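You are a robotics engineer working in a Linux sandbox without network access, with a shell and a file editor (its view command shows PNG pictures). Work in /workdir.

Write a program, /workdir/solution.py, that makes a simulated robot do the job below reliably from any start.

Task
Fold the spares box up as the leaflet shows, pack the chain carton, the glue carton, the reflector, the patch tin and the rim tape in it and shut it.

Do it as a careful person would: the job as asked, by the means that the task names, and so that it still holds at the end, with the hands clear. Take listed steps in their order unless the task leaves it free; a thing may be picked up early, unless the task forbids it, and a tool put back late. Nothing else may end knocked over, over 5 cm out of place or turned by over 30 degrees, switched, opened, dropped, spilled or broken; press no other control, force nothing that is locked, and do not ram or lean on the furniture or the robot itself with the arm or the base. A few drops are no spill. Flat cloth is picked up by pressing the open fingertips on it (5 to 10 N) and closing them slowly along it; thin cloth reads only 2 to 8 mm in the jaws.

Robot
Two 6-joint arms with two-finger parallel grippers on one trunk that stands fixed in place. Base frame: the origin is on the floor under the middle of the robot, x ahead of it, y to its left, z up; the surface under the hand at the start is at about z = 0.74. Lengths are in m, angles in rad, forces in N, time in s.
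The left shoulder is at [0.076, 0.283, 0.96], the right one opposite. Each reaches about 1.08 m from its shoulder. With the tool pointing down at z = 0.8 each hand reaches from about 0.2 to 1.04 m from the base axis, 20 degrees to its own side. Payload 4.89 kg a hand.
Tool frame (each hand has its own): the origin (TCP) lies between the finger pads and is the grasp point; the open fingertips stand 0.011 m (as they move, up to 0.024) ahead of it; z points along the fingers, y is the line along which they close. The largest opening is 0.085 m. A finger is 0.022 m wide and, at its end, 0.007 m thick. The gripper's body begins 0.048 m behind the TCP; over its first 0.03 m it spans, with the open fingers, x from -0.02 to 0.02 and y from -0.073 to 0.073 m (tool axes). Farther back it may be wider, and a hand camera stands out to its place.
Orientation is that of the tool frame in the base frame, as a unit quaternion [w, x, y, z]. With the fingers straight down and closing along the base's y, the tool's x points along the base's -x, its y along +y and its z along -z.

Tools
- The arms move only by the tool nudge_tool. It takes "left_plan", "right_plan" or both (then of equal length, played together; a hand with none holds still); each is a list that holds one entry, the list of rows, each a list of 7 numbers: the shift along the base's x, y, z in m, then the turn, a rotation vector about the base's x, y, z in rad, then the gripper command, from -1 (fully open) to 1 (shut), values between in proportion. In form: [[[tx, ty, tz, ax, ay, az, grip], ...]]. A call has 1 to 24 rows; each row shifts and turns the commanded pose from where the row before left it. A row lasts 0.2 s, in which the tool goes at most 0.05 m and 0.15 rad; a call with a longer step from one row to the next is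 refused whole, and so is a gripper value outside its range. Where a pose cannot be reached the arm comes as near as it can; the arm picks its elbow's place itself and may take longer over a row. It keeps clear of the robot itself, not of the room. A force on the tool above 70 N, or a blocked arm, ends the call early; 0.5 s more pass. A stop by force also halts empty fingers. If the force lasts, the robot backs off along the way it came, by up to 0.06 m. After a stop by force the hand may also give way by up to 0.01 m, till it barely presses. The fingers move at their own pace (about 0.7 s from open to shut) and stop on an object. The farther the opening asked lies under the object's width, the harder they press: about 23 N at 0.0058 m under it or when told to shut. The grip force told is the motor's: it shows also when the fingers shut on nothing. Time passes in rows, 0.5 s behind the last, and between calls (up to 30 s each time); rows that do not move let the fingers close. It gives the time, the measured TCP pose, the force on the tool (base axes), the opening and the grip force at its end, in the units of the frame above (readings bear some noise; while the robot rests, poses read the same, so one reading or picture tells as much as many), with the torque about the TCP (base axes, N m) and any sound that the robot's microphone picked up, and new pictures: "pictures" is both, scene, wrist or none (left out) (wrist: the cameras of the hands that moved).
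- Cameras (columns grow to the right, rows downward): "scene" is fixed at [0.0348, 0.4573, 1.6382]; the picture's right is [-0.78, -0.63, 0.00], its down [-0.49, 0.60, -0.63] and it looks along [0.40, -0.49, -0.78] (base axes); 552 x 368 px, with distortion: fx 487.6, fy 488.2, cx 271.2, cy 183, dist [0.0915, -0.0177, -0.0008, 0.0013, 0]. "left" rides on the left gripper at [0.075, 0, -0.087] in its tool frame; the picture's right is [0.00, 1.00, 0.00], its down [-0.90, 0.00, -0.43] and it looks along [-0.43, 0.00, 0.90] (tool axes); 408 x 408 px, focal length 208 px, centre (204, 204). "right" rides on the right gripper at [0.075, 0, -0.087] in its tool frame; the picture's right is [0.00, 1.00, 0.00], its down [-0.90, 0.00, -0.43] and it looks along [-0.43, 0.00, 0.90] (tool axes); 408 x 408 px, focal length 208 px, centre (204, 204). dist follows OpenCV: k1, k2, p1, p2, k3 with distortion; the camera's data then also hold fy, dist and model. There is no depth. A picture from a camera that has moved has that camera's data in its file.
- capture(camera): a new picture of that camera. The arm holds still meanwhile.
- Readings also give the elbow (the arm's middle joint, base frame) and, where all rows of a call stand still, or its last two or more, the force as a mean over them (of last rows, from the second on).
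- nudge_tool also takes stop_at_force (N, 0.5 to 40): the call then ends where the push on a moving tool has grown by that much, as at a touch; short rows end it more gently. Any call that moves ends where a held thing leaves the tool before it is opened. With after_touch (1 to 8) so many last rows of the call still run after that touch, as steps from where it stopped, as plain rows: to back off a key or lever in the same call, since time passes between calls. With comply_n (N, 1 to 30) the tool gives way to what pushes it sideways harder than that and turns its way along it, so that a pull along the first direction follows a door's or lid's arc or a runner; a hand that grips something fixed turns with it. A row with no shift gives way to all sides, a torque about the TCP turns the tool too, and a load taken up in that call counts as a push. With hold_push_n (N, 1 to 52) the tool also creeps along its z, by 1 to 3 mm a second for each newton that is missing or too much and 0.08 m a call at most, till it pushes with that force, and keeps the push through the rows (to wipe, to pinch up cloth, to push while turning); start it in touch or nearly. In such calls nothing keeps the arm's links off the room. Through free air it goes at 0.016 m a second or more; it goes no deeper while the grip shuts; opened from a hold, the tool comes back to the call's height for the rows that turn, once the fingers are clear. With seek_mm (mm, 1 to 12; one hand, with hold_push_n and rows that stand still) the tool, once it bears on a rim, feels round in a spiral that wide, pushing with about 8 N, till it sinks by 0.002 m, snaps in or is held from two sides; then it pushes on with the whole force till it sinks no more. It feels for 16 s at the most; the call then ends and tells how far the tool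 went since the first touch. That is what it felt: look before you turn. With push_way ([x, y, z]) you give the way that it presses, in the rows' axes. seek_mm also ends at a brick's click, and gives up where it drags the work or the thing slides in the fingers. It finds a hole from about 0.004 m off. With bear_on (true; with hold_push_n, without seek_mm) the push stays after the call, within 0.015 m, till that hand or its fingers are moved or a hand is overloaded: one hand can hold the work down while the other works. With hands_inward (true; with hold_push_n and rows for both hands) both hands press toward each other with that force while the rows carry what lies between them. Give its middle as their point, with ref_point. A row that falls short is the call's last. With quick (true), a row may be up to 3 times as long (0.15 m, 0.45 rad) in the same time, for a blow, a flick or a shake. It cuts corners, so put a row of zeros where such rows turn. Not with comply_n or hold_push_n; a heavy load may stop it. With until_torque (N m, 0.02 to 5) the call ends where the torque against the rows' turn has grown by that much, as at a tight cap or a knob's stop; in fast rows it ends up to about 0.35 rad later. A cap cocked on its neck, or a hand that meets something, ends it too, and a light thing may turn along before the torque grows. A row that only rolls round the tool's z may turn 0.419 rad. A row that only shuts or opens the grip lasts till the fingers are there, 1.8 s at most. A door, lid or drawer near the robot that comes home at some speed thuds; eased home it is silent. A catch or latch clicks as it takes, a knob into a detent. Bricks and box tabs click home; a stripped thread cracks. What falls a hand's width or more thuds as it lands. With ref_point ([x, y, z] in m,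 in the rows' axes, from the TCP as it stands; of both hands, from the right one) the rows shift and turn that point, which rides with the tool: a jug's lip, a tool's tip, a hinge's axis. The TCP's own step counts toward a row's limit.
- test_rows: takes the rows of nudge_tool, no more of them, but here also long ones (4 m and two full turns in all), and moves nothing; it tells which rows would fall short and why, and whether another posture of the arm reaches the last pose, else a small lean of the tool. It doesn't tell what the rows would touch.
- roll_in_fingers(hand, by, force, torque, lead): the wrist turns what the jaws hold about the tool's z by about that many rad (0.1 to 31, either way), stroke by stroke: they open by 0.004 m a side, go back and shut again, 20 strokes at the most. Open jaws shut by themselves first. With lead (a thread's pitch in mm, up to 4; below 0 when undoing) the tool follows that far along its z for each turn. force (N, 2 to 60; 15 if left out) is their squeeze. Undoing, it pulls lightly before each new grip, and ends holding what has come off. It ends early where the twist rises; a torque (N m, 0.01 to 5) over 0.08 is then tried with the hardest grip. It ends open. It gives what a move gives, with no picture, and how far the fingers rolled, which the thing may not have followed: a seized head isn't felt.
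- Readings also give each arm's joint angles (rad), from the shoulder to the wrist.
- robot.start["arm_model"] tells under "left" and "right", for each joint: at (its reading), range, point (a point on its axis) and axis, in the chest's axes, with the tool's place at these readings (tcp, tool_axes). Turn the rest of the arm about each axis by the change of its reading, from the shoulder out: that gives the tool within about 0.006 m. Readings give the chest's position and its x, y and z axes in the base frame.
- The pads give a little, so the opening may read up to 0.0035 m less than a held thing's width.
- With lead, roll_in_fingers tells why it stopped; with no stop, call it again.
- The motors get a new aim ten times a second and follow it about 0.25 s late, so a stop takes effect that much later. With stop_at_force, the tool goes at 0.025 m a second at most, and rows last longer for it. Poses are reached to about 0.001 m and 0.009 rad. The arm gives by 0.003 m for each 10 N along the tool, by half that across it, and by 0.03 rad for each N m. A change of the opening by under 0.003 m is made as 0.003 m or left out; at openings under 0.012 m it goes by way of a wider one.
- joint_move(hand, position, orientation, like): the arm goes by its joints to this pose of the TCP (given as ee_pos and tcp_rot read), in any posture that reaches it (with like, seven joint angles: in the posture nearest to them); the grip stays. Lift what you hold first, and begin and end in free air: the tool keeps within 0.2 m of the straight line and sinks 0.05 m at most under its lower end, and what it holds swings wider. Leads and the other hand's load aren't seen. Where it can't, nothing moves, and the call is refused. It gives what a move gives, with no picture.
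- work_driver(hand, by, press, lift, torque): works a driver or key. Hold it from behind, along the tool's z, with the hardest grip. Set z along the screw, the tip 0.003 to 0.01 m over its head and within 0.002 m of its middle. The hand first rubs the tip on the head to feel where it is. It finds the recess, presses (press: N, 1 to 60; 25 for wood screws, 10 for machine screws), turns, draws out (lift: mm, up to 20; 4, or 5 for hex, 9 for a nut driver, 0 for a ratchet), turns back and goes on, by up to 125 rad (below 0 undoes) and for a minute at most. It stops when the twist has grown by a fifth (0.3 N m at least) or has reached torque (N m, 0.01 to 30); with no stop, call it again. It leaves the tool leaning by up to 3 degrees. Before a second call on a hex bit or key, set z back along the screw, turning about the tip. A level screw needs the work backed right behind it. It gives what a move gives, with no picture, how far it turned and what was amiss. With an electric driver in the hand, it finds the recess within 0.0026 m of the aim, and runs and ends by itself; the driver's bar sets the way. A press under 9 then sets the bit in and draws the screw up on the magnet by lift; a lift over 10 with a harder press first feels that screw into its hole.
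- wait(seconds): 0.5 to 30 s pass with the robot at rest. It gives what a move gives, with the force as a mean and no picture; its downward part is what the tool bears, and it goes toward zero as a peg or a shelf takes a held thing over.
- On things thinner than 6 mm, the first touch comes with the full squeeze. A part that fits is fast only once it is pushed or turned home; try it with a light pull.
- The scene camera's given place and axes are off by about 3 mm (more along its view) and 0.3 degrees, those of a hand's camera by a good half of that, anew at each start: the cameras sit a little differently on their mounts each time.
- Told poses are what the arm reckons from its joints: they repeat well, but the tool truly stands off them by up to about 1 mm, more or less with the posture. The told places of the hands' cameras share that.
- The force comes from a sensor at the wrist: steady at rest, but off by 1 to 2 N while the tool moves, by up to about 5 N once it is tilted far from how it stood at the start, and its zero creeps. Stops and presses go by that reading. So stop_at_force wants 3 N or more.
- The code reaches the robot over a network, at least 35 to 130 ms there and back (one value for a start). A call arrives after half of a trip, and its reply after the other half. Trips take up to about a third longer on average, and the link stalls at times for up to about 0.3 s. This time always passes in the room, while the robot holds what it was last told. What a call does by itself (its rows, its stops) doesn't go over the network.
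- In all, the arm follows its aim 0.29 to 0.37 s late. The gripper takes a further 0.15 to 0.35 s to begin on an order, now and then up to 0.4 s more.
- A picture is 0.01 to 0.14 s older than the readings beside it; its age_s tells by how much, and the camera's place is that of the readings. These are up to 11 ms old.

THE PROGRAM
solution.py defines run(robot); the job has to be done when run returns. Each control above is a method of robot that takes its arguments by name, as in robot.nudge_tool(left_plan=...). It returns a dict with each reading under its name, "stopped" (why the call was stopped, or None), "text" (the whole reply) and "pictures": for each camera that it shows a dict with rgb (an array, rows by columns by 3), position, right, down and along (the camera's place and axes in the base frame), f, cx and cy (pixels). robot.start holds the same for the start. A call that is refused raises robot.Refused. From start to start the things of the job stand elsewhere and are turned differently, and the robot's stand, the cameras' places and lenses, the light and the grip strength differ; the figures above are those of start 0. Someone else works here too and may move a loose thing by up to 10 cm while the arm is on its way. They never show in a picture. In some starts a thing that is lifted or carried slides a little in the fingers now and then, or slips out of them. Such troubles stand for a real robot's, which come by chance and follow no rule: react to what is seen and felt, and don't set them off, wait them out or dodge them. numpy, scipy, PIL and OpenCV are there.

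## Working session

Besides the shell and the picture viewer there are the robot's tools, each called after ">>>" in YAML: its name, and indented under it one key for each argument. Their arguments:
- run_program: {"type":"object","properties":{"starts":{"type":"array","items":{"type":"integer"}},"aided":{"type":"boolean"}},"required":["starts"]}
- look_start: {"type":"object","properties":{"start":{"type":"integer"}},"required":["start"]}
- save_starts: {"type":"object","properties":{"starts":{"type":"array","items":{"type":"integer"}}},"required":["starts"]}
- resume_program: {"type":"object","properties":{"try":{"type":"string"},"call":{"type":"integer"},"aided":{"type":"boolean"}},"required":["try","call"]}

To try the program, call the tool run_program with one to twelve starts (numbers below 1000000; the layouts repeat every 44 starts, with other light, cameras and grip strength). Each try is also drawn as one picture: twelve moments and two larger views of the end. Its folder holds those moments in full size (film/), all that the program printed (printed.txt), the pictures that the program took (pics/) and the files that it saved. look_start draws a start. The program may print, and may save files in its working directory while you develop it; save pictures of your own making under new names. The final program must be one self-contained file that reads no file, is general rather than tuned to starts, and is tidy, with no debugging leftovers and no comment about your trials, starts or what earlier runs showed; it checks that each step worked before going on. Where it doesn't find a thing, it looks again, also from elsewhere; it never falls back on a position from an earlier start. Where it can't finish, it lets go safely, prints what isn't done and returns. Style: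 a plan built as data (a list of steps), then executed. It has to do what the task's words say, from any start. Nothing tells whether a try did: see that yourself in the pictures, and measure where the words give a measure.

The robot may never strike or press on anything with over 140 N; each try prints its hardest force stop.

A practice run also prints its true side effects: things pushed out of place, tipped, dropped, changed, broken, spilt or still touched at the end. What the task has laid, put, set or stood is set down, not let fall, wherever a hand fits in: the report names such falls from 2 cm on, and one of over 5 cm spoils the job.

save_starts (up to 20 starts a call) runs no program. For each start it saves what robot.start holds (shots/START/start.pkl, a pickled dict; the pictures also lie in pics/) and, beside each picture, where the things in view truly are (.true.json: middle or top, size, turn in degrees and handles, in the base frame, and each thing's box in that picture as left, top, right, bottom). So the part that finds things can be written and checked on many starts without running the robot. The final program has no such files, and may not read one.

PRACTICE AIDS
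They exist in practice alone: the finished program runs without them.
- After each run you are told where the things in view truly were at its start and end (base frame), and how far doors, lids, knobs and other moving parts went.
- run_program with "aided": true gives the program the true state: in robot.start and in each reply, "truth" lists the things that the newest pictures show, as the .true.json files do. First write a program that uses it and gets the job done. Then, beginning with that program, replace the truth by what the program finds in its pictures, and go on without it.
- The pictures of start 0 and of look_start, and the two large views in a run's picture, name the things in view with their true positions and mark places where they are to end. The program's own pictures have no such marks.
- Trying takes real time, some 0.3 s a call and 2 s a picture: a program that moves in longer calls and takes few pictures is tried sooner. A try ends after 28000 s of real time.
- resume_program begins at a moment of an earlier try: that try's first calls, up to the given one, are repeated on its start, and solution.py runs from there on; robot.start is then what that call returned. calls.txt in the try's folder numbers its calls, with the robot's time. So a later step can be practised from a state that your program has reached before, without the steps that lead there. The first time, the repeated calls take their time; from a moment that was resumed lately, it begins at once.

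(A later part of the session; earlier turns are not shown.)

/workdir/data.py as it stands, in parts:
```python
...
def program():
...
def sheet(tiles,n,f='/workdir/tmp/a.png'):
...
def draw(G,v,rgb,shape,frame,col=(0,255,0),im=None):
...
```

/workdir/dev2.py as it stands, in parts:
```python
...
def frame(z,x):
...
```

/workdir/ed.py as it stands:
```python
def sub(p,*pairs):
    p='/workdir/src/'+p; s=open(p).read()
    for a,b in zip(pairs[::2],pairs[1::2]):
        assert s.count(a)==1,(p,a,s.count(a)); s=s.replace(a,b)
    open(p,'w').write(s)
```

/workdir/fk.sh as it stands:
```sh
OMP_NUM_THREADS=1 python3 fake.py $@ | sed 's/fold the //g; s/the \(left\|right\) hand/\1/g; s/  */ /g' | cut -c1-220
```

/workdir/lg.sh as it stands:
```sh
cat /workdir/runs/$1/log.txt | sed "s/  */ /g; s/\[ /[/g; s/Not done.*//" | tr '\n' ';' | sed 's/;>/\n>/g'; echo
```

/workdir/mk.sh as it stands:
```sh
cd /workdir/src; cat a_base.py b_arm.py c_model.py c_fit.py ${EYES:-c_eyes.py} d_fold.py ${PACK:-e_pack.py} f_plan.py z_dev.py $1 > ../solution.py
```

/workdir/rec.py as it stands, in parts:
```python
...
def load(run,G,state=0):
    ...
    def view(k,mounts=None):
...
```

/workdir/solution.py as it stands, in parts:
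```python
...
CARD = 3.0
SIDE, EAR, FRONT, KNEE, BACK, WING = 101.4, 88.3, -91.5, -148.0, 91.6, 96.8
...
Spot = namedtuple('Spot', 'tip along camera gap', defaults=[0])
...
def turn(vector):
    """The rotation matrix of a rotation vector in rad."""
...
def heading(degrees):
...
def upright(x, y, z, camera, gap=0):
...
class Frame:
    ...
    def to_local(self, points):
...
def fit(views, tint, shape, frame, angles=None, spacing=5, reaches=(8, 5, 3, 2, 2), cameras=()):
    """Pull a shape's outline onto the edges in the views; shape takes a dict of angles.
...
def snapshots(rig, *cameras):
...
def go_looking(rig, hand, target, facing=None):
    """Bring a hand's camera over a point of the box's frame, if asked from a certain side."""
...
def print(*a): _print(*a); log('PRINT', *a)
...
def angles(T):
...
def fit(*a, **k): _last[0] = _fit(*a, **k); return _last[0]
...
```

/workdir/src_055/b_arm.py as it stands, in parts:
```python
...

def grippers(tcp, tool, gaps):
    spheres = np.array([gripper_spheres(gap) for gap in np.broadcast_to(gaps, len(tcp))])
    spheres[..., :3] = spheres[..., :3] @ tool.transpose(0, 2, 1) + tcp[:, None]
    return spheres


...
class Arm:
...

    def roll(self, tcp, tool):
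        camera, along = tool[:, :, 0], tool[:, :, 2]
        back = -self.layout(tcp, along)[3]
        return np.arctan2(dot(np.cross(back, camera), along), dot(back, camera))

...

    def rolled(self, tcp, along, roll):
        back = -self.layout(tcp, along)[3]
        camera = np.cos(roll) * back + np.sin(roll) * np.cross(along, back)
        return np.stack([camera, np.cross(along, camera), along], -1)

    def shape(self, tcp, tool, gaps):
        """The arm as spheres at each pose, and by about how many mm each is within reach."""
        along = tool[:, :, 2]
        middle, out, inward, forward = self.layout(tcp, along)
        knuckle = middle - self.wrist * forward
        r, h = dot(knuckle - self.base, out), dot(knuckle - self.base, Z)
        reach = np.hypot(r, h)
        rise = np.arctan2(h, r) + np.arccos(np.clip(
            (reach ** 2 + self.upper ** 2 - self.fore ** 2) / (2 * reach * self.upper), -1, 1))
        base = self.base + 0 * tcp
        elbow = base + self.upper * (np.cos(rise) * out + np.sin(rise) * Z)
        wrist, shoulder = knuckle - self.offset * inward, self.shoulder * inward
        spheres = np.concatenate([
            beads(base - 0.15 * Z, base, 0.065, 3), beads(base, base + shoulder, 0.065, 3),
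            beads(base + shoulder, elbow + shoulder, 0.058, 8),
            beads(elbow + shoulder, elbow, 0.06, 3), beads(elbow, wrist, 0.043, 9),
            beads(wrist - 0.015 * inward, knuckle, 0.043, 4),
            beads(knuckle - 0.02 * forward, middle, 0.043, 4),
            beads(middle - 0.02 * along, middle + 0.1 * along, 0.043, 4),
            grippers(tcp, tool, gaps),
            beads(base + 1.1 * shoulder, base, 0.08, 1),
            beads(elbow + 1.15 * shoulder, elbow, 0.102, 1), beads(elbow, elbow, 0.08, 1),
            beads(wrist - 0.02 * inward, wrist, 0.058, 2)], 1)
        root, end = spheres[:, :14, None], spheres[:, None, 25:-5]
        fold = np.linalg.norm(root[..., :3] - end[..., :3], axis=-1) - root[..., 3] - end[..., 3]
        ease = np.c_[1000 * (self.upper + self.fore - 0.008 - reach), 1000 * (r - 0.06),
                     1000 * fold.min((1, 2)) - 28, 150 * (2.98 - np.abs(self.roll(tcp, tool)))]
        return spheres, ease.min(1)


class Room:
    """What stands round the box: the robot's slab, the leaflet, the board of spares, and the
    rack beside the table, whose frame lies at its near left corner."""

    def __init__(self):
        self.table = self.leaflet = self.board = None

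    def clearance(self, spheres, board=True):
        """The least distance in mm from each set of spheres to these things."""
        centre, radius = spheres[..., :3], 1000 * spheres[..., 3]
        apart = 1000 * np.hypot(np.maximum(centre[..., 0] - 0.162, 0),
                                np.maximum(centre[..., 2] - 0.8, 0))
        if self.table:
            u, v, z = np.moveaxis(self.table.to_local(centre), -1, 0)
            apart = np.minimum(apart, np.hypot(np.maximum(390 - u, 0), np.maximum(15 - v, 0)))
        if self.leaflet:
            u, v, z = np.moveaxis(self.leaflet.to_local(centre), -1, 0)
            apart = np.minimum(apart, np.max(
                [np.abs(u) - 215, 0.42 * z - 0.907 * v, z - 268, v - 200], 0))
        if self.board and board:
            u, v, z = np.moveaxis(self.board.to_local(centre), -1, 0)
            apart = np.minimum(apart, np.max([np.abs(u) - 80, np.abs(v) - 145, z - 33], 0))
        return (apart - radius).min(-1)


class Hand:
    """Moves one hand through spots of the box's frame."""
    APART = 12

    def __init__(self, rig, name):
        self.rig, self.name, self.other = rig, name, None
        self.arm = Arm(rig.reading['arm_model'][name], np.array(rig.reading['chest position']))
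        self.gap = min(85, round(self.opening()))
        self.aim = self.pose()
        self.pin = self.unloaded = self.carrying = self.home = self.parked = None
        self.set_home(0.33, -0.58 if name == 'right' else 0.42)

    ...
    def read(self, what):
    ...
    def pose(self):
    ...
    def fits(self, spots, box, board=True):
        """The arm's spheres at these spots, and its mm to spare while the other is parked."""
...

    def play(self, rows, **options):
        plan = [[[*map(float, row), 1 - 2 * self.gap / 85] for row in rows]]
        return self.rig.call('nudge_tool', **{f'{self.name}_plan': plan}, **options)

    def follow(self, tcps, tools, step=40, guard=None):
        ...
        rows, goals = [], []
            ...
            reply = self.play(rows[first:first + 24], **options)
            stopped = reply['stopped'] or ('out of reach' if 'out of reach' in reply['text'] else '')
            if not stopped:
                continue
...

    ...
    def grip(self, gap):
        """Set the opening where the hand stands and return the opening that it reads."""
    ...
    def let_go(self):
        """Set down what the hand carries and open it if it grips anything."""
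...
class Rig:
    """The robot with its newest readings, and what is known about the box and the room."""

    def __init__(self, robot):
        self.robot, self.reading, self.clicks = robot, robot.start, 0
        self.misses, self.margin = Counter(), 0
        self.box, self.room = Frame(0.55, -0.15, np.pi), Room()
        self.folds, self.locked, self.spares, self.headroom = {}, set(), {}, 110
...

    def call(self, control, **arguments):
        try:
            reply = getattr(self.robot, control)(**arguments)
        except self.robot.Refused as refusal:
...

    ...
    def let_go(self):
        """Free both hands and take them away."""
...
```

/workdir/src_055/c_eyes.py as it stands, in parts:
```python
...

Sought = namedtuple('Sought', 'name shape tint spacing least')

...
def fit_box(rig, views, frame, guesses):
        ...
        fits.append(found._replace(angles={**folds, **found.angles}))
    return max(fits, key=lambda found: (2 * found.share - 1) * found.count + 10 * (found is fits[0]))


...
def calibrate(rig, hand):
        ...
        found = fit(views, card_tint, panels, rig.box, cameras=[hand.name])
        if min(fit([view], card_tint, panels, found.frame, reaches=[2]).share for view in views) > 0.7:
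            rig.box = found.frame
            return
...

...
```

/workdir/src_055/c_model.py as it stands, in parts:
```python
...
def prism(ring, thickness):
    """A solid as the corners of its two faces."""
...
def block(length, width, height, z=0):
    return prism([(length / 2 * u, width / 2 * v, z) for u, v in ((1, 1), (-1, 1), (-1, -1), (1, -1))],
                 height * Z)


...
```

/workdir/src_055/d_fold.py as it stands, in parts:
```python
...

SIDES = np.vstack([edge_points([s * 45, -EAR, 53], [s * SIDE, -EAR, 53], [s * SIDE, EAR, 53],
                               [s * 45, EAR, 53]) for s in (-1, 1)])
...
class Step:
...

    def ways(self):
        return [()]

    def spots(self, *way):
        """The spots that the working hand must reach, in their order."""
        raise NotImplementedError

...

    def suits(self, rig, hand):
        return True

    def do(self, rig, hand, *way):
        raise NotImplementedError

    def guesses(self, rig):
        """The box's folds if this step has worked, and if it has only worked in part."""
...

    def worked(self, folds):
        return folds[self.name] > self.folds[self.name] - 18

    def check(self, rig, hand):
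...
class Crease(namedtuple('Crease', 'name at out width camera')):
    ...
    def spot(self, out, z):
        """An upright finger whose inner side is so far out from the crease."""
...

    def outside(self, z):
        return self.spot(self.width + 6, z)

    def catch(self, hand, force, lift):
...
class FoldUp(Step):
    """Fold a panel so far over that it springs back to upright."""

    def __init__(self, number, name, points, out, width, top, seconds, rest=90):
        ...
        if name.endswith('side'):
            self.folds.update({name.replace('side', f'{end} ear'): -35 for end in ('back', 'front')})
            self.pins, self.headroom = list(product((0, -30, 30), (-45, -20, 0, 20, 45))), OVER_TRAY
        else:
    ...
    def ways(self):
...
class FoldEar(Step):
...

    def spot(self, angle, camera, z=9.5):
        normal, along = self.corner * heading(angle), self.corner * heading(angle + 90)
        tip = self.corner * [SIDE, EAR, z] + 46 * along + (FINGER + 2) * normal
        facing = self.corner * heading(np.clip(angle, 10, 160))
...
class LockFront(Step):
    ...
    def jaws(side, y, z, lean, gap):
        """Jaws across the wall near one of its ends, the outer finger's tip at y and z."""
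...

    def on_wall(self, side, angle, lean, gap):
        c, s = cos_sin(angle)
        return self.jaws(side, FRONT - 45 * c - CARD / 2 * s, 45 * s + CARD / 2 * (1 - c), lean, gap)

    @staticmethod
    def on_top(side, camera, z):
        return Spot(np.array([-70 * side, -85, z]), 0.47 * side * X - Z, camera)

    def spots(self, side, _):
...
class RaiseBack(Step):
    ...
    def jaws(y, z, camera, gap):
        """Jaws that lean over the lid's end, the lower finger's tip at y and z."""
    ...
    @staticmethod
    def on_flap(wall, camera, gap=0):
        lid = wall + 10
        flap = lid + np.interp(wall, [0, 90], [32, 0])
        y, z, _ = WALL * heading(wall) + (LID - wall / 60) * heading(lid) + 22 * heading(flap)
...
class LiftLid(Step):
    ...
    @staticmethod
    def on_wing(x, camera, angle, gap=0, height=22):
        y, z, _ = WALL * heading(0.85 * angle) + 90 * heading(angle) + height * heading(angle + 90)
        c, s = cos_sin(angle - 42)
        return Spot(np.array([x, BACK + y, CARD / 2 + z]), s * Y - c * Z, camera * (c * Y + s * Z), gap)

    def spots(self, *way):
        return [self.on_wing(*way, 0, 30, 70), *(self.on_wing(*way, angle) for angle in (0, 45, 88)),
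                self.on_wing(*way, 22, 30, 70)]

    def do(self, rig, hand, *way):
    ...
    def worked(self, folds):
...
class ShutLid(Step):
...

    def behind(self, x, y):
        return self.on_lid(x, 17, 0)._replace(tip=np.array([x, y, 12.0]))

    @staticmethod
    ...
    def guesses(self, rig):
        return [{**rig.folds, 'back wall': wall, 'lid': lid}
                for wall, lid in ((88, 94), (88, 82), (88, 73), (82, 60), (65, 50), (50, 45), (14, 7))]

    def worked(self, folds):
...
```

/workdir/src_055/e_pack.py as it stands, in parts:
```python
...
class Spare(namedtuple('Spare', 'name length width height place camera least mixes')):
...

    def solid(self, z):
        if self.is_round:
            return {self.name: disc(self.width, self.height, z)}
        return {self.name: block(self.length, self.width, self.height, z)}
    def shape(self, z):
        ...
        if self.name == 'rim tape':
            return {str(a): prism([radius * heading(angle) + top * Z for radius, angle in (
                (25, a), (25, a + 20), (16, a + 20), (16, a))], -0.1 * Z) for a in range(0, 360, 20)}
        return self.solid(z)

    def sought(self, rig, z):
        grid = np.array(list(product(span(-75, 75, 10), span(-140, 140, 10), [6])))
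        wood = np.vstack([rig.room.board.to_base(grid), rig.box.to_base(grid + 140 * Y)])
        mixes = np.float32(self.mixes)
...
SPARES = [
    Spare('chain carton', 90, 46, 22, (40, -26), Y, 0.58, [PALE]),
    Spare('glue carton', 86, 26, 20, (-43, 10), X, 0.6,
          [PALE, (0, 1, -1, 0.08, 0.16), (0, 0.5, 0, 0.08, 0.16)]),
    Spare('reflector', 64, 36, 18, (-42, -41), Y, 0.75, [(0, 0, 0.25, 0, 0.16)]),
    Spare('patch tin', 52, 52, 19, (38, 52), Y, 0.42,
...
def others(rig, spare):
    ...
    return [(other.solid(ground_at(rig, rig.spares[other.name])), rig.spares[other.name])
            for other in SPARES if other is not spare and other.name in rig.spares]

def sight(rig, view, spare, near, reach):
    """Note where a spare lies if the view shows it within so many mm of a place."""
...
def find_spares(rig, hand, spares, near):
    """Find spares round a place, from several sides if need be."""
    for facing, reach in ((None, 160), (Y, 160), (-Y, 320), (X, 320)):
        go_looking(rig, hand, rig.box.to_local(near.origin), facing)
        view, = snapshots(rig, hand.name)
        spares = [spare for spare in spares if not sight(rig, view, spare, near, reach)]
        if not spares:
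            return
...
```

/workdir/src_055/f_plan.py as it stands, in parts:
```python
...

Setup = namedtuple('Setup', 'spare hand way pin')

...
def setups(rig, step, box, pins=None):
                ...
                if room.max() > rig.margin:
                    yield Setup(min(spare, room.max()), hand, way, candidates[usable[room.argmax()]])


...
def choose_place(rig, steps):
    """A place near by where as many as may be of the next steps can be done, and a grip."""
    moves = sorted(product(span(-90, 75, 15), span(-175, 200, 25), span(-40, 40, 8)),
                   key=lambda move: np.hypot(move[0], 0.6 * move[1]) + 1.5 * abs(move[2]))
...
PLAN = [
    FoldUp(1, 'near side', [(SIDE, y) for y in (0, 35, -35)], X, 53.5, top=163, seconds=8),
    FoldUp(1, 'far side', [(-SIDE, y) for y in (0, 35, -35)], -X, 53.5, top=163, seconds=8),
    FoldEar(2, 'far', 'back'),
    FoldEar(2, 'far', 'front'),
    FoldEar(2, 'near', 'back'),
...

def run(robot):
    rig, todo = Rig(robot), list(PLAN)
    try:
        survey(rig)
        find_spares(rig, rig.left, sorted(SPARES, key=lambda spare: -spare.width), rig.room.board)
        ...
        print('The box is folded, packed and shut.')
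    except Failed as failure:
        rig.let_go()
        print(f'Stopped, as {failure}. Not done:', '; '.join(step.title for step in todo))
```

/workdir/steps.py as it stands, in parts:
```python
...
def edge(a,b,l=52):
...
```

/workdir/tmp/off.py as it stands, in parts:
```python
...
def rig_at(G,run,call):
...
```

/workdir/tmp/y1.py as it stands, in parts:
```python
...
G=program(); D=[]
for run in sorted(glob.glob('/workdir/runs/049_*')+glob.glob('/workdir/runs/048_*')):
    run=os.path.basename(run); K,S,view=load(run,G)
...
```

```bash
cd /workdir && python3 - <<'E'
from ed import sub
sub('b_arm.py','''            stopped = reply['stopped'] or ('out of reach' if 'out of reach' in reply['text'] else '')
''','''            stopped = reply['stopped'] or ('out of reach' in reply['text'] and 'out of reach')
''','''def grippers(tcp, tool, gaps):
''','''def grippers(tcp, tool, gaps):
    """The gripper's spheres in the base frame at each pose."""
''','''    def roll(self, tcp, tool):
''','''    def roll(self, tcp, tool):
        """The last joint's angle at each pose."""
''','''    def rolled(self, tcp, along, roll):
''','''    def rolled(self, tcp, along, roll):
        """The tool's axes at each place, with the last joint at these angles."""
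''','''        """The arm as spheres at each pose, and by about how many mm each is within reach."""
''','''        """The arm as spheres at each pose, and by about how many mm each is within reach.

        The spheres run from the post to the gripper; the caps of the joints come last.
        """
''','''    """What stands round the box: the robot's slab, the leaflet, the board of spares, and the
    rack beside the table, whose frame lies at its near left corner."""
''','''    """What stands round the box: the robot's slab, the leaflet, the board of spares and the rack.

    The table's frame lies at its near left corner, and the rack stands beside that end.
    """
''','''    """Moves one hand through spots of the box's frame."""
    APART = 12
''','''    """Moves one hand through spots of the box's frame, at least APART mm from the other arm."""
    APART = 12
''','''    def play(self, rows, **options):
''','''    def play(self, rows, **options):
        """Send rows of shifts and turns, with the opening that the hand is to have."""
''','''    """The robot with its newest readings, and what is known about the box and the room."""
''','''    """The robot with its newest readings, and what is known about the box and the room.

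    The margin is how many mm more than usual the arms are to keep to spare. Until the box is
    found, its frame lies in the middle of the work area.
    """
''','''    def call(self, control, **arguments):
''','''    def call(self, control, **arguments):
        """Use one of the robot's controls; keep its readings and count the clicks heard."""
''')
sub('c_model.py','''    return prism([(length / 2 * u, width / 2 * v, z) for u, v in ((1, 1), (-1, 1), (-1, -1), (1, -1))],
                 height * Z)
''','''    u, v = length / 2, width / 2
    return prism([(u, v, z), (-u, v, z), (-u, -v, z), (u, -v, z)], height * Z)
''')
sub('c_eyes.py','''    return max(fits, key=lambda found: (2 * found.share - 1) * found.count + 10 * (found is fits[0]))
''','''    merits = [(2 * found.share - 1) * found.count for found in fits]
    merits[0] += 10
    return fits[np.argmax(merits)]
''','''        if min(fit([view], card_tint, panels, found.frame, reaches=[2]).share for view in views) > 0.7:
''','''        singly = [fit([view], card_tint, panels, found.frame, reaches=[2]) for view in views]
        if min(single.share for single in singly) > 0.7:
''','''Sought = namedtuple(''','''# A thing to find: how it looks, the mm between the points of its outline that are tested, and
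# the least share of them that has to lie on an edge.
Sought = namedtuple(''')
sub('d_fold.py','''            self.folds.update({name.replace('side', f'{end} ear'): -35 for end in ('back', 'front')})
''','''            self.folds.update({name.replace('side', ear): -35 for ear in ('back ear', 'front ear')})
''','''        return self.jaws(side, FRONT - 45 * c - CARD / 2 * s, 45 * s + CARD / 2 * (1 - c), lean, gap)
''','''        y, z = FRONT - 45 * c - CARD / 2 * s, 45 * s + CARD / 2 * (1 - c)
        return self.jaws(side, y, z, lean, gap)
''','''    def on_wall(self, side, angle, lean, gap):
''','''    def on_wall(self, side, angle, lean, gap):
        """Jaws with the outer finger on the front wall, which stands at that angle."""
''','''    def on_top(side, camera, z):
''','''    def on_top(side, camera, z):
        """The helper's finger over the wall top, near the other end."""
''','''    def on_flap(wall, camera, gap=0):
''','''    def on_flap(wall, camera, gap=0):
        """Jaws on the flap, with the back wall at that angle."""
''','''    def on_wing(x, camera, angle, gap=0, height=22):
''','''    def on_wing(x, camera, angle, gap=0, height=22):
        """Jaws on a wing, with the lid at that angle to the table."""
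''','''        return Spot(np.array([x, BACK + y, CARD / 2 + z]), s * Y - c * Z, camera * (c * Y + s * Z), gap)
''','''        tip = np.array([x, BACK + y, CARD / 2 + z])
        return Spot(tip, s * Y - c * Z, camera * (c * Y + s * Z), gap)
''','''        return [self.on_wing(*way, 0, 30, 70), *(self.on_wing(*way, angle) for angle in (0, 45, 88)),
                self.on_wing(*way, 22, 30, 70)]
''','''        swing = [self.on_wing(*way, angle) for angle in (0, 45, 88)]
        return [self.on_wing(*way, 0, 30, 70), *swing, self.on_wing(*way, 22, 30, 70)]
''','''        return [{**rig.folds, 'back wall': wall, 'lid': lid}
                for wall, lid in ((88, 94), (88, 82), (88, 73), (82, 60), (65, 50), (50, 45), (14, 7))]
''','''        stages = (88, 94), (88, 82), (88, 73), (82, 60), (65, 50), (50, 45), (14, 7)
        return [{**rig.folds, 'back wall': wall, 'lid': lid} for wall, lid in stages]
''','''    def behind(self, x, y):
''','''    def behind(self, x, y):
        """The finger low behind the lid, ready to go under it."""
''','''    def ways(self):
        return [()]

    def spots(self, *way):
        """The spots''','''    def ways(self):
        """The variants of the step, each as the arguments of the methods below."""
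        raise NotImplementedError

    def spots(self, *way):
        """The spots''','''    def suits(self, rig, hand):
        return True

    def do(self, rig, hand, *way):
        raise''','''    def suits(self, rig, hand):
        """Whether this hand reaches what the step needs away from the box."""
        return True

    def do(self, rig, hand, *way):
        """Do the step, with the box already held if it has to be."""
        raise''','''    def worked(self, folds):
        return folds[self.name] >''','''    def worked(self, folds):
        """Whether the angles that were seen are near enough to those wanted."""
        return folds[self.name] >''','''    def outside(self, z):
''','''    def outside(self, z):
        """The finger just beyond the free edge of the flat panel."""
''','''    def spot(self, angle, camera, z=9.5):
''','''    def spot(self, angle, camera, z=9.5):
        """The finger on the ear's outer face, with the ear at that angle."""
''','''    """Fold a panel so far over that it springs back to upright."""
''','''    """Fold a panel over to the top angle and hold it there, so that it springs back upright."""
''','''SIDES = np.vstack([edge''','''# The top edges that a hand has to keep clear of, and heights at which it passes over the box.
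SIDES = np.vstack([edge''')
sub('e_pack.py','''            return {str(a): prism([radius * heading(angle) + top * Z for radius, angle in (
                (25, a), (25, a + 20), (16, a + 20), (16, a))], -0.1 * Z) for a in range(0, 360, 20)}
''','''            sector = np.array([25 * X, 25 * heading(20), 16 * heading(20), 16 * X]) + top * Z
            return {angle: prism(sector @ turn(np.radians(angle) * Z).T, -0.1 * Z)
                    for angle in range(0, 360, 20)}
''','''    def solid(self, z):
''','''    def solid(self, z):
        """The whole thing, when it rests at that height."""
''','''    def sought(self, rig, z):
''','''    def sought(self, rig, z):
        """How the thing looks beside the wood of the board and the card of the lid."""
''')
sub('f_plan.py','''                    yield Setup(min(spare, room.max()), hand, way, candidates[usable[room.argmax()]])
''','''                    pin = candidates[usable[room.argmax()]]
                    yield Setup(min(spare, room.max()), hand, way, pin)
''','''Setup = namedtuple(''','''# The mm that the arms have to spare, the working hand, its way, and where the other one holds.
Setup = namedtuple(''','''    """A place near by where as many as may be of the next steps can be done, and a grip."""
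''','''    """A place near by for as many as may be of the next steps, with a hand and a grip; or None."""
''','''def run(robot):
    rig, todo = Rig(robot), list(PLAN)
''','''def run(robot):
    """Do the job; whatever comes of it, end with both hands free and away from the box."""
    rig, todo = Rig(robot), list(PLAN)
''','''    except Failed as failure:
        rig.let_go()
        print(f'Stopped, as {failure}. Not done:', '; '.join(step.title for step in todo))''','''    except Exception as failure:
        print(f'Stopped, as {failure}. Not done:', '; '.join(step.title for step in todo))
    rig.let_go()''')
E
cat > final.sh <<'E'
cd /workdir; python3 - <<'P'
parts=[open(f'src/{n}.py').read().strip('\n') for n in 'a_base b_arm c_model c_fit c_eyes d_fold e_pack f_plan'.split()]
open('solution.py','w').write('\n\n\n'.join(parts)+'\n')
P
awk 'length>100{print NR": "length}' solution.py; wc -l solution.py
E
sh mk.sh; sh fk.sh 0 19 27 38 | cut -c1-150; OMP_NUM_THREADS=1 python3 tmp/y2.py h 2>&1 | sed 's/np.float64//g' | cut -c1-130; sh final.sh; python3 - <<'E'
import ast,builtins
src=open('/workdir/solution.py').read(); t=ast.parse(src)
names={n.id for n in ast.walk(t) if isinstance(n,ast.Name) and isinstance(n.ctx,ast.Load)}|{n.attr for n in ast.walk(t) if isinstance(n,ast.Attribute) and isinstance(n.ctx,ast.Load)}
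defs={n.name for n in ast.walk(t) if isinstance(n,(ast.FunctionDef,ast.ClassDef))}|{n.id for n in ast.walk(t) if isinstance(n,ast.Name) and isinstance(n.ctx,ast.Store)}|{a.asname or a.name for n in ast.walk(t) if isinstance(n,(ast.Import,ast.ImportFrom)) for a in n.names}|{n.attr for n in ast.walk(t) if isinstance(n,ast.Attribute) and isinstance(n.ctx,ast.Store)}
print('unused',defs-names)
E
```

```text
0 l|llll|rllrrrrrrlr|rrr n420 10s sp4 arm 16 room 8 l [ 30 -75] 0;l [-0 50] 0;l [-30 -75] 8
19 r|rrlrll|l|rrrrrrrrrrr n429 10s sp6 arm 26 room 27 r [ 45 -50] 16;r [ 0 25] 0;r [ -45 -100] -24
27 rrrrl|rl|l|rrrrrrrrrrr n430 10s sp-2 arm 10 room 8 r [-90 125] 32;r [-15 25] -8;r [ 0 -75] 0
38 l|rlrll|llrrrlrlrr|rrr n427 9s sp5 arm 24 room 13 l [-60 -25] 0;l [-0 25] 0;l [0 0] 8
chain carton 31 share [0.75 0.78 0.82 0.86] err [1.87 3.36 5.54] neg [0.46 0.41 0.38 0.37 0.15] worst [('81', 29, (0.75), (5.5)), 
glue carton 38 share [0.7  0.72 0.78 0.88] err [1.57 2.39 2.97] neg [0.55 0.52 0.46 0.3  0.28] worst [('83', 30, (0.7), (1.3)), ('
reflector 46 share [0.   0.98 0.99 1.  ] err [ 1.63  2.97 18.08] neg [0.66 0.64 0.59 0.5  0.46] worst [('77', 368, (0.0), (18.1)),
patch tin 57 share [0.54 0.6  0.68 0.84] err [1.38 3.23 7.61] neg [0.11 0.11 0.09 0.02 0.  ] worst [('53', 304, (0.54), (0.9)), ('
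rim tape 51 share [0.56 0.61 0.71 0.8 ] err [1.29 2.51 3.69] neg [0.36 0.33 0.3  0.25 0.23] worst [('63', 390, (0.56), (1.5)), ('8
1785 solution.py
unused {'run', 'score', '_'}
```

```bash
cd /workdir && sh mk.sh && cd tmp && sed -i "s#glob.glob('/workdir/runs/048_\*')#glob.glob('/workdir/runs/048_*')+glob.glob('/workdir/runs/055_*')#" y1.py && python3 y1.py && OMP_NUM_THREADS=1 python3 y2.py h 2>&1 | sed 's/np.float64//g' | cut -c1-260; cd ..; for s in 71 125 45 50 51 55 58 78 86 56 72 44; do sh lg.sh 055_start$s | grep -oE "(locate [0-9]+ [a-z ]+ (ok|NO) [0-9./]+|catch [^;]*|\?look[^;]*|! stop[^;]{0,60})" | grep -v "held th" | sed 's/locate [0-9]* //' | tr '\n' ';' | cut -c1-420; echo; done
```

```text
256 729 26
chain carton 57 share [0.63 0.71 0.78 0.86] err [1.85 4.26 7.26] neg [0.61 0.46 0.41 0.38 0.37] worst [('45', 358, (0.63), (3.3)), ('25', 372, (0.69), (0.8)), ('71', 29, (0.69), (0.5)), ('78', 376, (0.72), (0.7))]
glue carton 82 share [0.65 0.7  0.77 0.88] err [1.5  2.45 3.39] neg [0.62 0.55 0.52 0.46 0.42] worst [('71', 392, (0.65), (2.0)), ('45', 379, (0.66), (2.0)), ('71', 405, (0.66), (2.7)), ('44', 351, (0.67), (2.5))]
reflector 102 share [0.   0.98 0.99 1.  ] err [ 1.6   3.06 18.08] neg [0.66 0.64 0.59 0.59 0.58] worst [('77', 368, (0.0), (18.1)), ('50', 373, (0.6), (4.7)), ('82', 377, (0.97), (0.9)), ('58', 375, (0.97), (2.0))]
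patch tin 123 share [0.5  0.54 0.67 0.81] err [1.6  3.35 7.61] neg [0.12 0.11 0.11 0.09 0.06] worst [('55', 365, (0.5), (1.6)), ('50', 430, (0.5), (2.7)), ('51', 311, (0.5), (2.0)), ('25', 428, (0.52), (1.1))]
rim tape 114 share [0.33 0.55 0.71 0.79] err [ 1.48  3.23 11.07] neg [0.47 0.38 0.38 0.36 0.36] worst [('56', 362, (0.33), (4.0)), ('45', 399, (0.39), (3.6)), ('51', 329, (0.39), (11.1)), ('56', 380, (0.5), (4.6))]
blank ok 0.88/436;table ok 0.37/420;leaflet ok 0.77/337;board ok 0.84/445;

blank ok 0.84/392;table ok 0.48/407;leaflet ok 0.75/396;board ok 0.87/440;?look l 292 [0.2 -2.6 0.2] 0.88/151 pics 1;

blank ok 0.90/432;table ok 0.43/415;leaflet ok 0.79/329;board ok 0.88/427;

blank ok 0.94/484;table ok 0.40/406;leaflet ok 0.59/312;board ok 0.85/434;

blank ok 0.83/482;table ok 0.38/401;leaflet ok 0.62/379;board ok 0.79/388;rim tape NO 0.44/69;

blank ok 0.90/488;table ok 0.44/402;leaflet ok 0.63/388;board ok 0.83/385;

blank ok 0.94/546;table ok 0.64/405;leaflet ok 0.91/324;board ok 0.95/395;?look r 144 [-0.3 -2.8 -0.1] 0.88/320 pics 1;?look r 348 [0.4 -2.6 0. ] 0.94/270 pics 1;?look r 557 [-1. -3.2 -0.2] 0.96/164 pics 1;

blank ok 0.94/403;table ok 0.37/406;leaflet ok 0.78/353;board ok 0.87/426;?look l 246 [-2.7 0.6 0.2] 0.92/154 pics 1;

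blank ok 0.85/537;table ok 0.39/413;leaflet ok 0.52/297;board ok 0.90/408;

blank ok 0.87/583;table ok 0.51/409;leaflet ok 0.66/465;board ok 0.77/377;

blank ok 0.88/526;table ok 0.43/409;leaflet ok 0.70/488;board ok 0.91/352;

blank ok 0.95/500;table ok 0.56/405;leaflet ok 0.86/361;board ok 0.83/404;glue carton NO 0.59/67;?look r 469 [-0.3 2.8 -0.4] 0.86/166 pics 1;?look r 600 [-3.2 0. 0.1] 0.58/331 pics 2;
```

```bash
cd /workdir && cat tmp/pv.py; sh lg.sh 055_start44 | tail -2 | cut -c1-400; for s in 71 125 45 50 51 55 58 78 86 56 72 44; do grep -c . runs/055_start$s/log.txt >/dev/null; done; cat > tmp/y3.py <<'E'
from off import *
G=program(); tiles=[]
for s in (44,72,51,56):
    run=f'055_start{s}'; K,S,view=load(run,G); k=[k for k in K if k['hand']!='scene'][-1]; rig,k,st=rig_at(G,run,k['call']); v=view(k,st['mounts'])
    f=G['fit_box'](rig,[v],rig.box,G['PLAN'][-1].guesses(rig)); print(s,k['call'],f.share,f.count,f.angles['lid'])
    tiles.append(draw(G,v,v.rgb,G['panels'](f.angles),f.frame,im=v.rgb.copy()))
sheet(tiles,4)
E
python3 tmp/y3.py
```

```text
"""python3 tmp/pv.py run call[,call..] ... : sheet of the program's pictures at these calls"""
import sys; sys.path.insert(0,'/workdir')
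from rec import *
G=program(); tiles=[]; a=sys.argv[1:]; sc=float(os.environ.get('S',1))
for run,calls in zip(a[::2],a[1::2]):
    K,S,view=load(run,G)
    for c in map(int,calls.split(',')):
        k=min(K,key=lambda k:abs(k['call']-c)); im=loadpic(k['file'])['rgb'].copy(); im=cv2.resize(im,None,fx=sc,fy=sc,interpolation=cv2.INTER_AREA)
        cv2.putText(im,f"{run[-2:]}:{k['call']}{k['hand'][0]}",(3,14),0,0.5,(0,255,0),1); tiles.append(im)
sheet(tiles,int(os.environ.get('N',4)))
> lift the lid r sp68 calls 551 552; true l=3; seen bw=14 l=7 | true l=7 bw=14
> shut the lid r sp34 calls 571 571; seen bw=88 l=94 | true bw=88 l=94 fbe=90; ?look r 600 [-3.2 0. 0.1] 0.58/331 pics 2;PRINT The box is folded, packed and shut.;END t 1400 calls 600 look mean [0.3 -0.4 -0. ] sd [0.9 1. 0.2] ns=89 nfe=92 nbe=91 fs=89 fbe=90 ffe=92 fw=90 wt=86 iw=93 bw=88 l=94 f=70 fW=91 nW=90;
44 599 0.5595706154470693 162 94
72 600 0.7860302273486033 165 94
51 563 0.8676176992693888 163 94
56 579 0.8833029404502374 165 94
```

View /workdir/tmp/a.png

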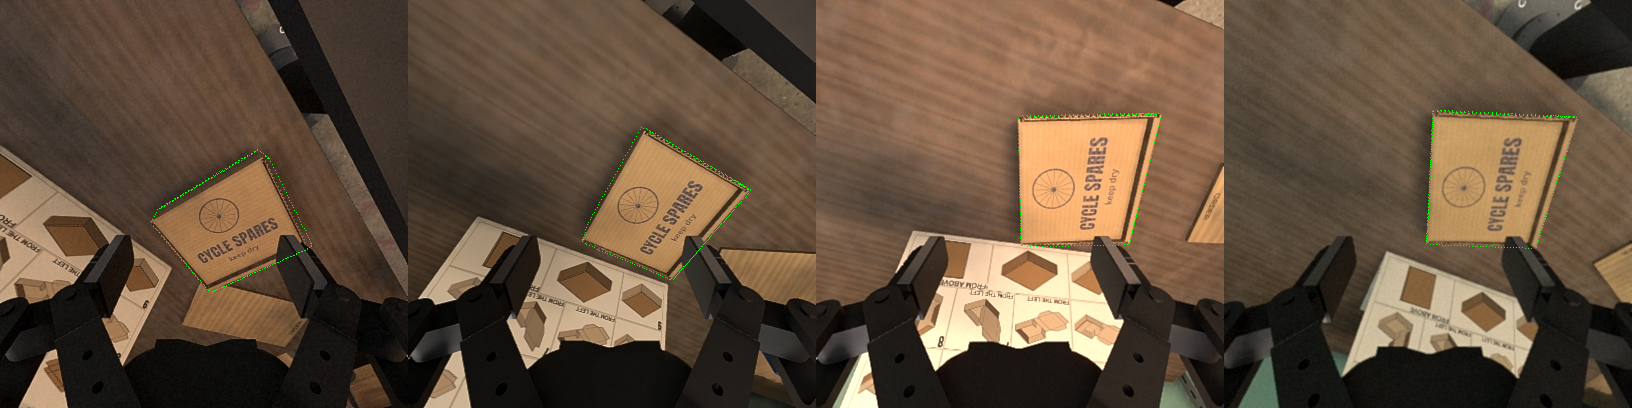

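```bash
cd /workdir && python3 - <<'E'
from ed import sub
sub('e_pack.py','''    """Find spares round a place, from several sides if need be."""
    for facing, reach in ((None, 160), (Y, 160), (-Y, 320), (X, 320)):
        go_looking(rig, hand, rig.box.to_local(near.origin), facing)
        view, = snapshots(rig, hand.name)
        spares = [spare for spare in spares if not sight(rig, view, spare, near, reach)]
''','''    """Find spares round a place, if need be from several sides and then less strictly."""
    looks = (None, 160), (Y, 160), (-Y, 320), (X, 320)
    for strict, (facing, reach) in product((1, 0.8), looks):
        go_looking(rig, hand, rig.box.to_local(near.origin), facing)
        view, = snapshots(rig, hand.name)
        spares = [spare for spare in spares if not sight(
            rig, view, spare._replace(least=strict * spare.least), near, reach)]
''','''for other in SPARES if other is not spare and other.name in rig.spares]''','''for other in SPARES if other.name != spare.name and other.name in rig.spares]''')
E
sh mk.sh; sh fk.sh 3 38 | cut -c1-150; sh final.sh; cp solution.py final_v1.py; tail -32 solution.py
```

```text
3 rrrrrlllrrrrllrr|rrr n397 3s sp4 arm 16 room 10 r [ 0 -75] 0
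38 l|rlrll|llrrrlrlrr|rrr n427 9s sp5 arm 24 room 13 l [-60 -25] 0;l [-0 25] 0;l [0 0] 8
1787 solution.py
]


def carry_out(rig, todo):
    """Do the steps and strike each off once it is checked; try a missed one again."""
    while todo:
        step = todo[0]
        try:
            step, setup = prepare(rig, todo)
            step.do(rig, setup.hand, *setup.way)
            step.check(rig, setup.hand)
            todo.remove(step)
            rig.margin = 0
        except Missed as miss:
            rig.misses[step] += 1
            if rig.misses[step] > 4:
                raise
            print(f'Trying again, as {miss}.')
            rig.let_go()


def run(robot):
    """Do the job; whatever comes of it, end with both hands free and away from the box."""
    rig, todo = Rig(robot), list(PLAN)
    try:
        survey(rig)
        find_spares(rig, rig.left, sorted(SPARES, key=lambda spare: -spare.width), rig.room.board)
        carry_out(rig, todo)
        print('The box is folded, packed and shut.')
    except Exception as failure:
        print(f'Stopped, as {failure}. Not done:', '; '.join(step.title for step in todo))
    rig.let_go()
```

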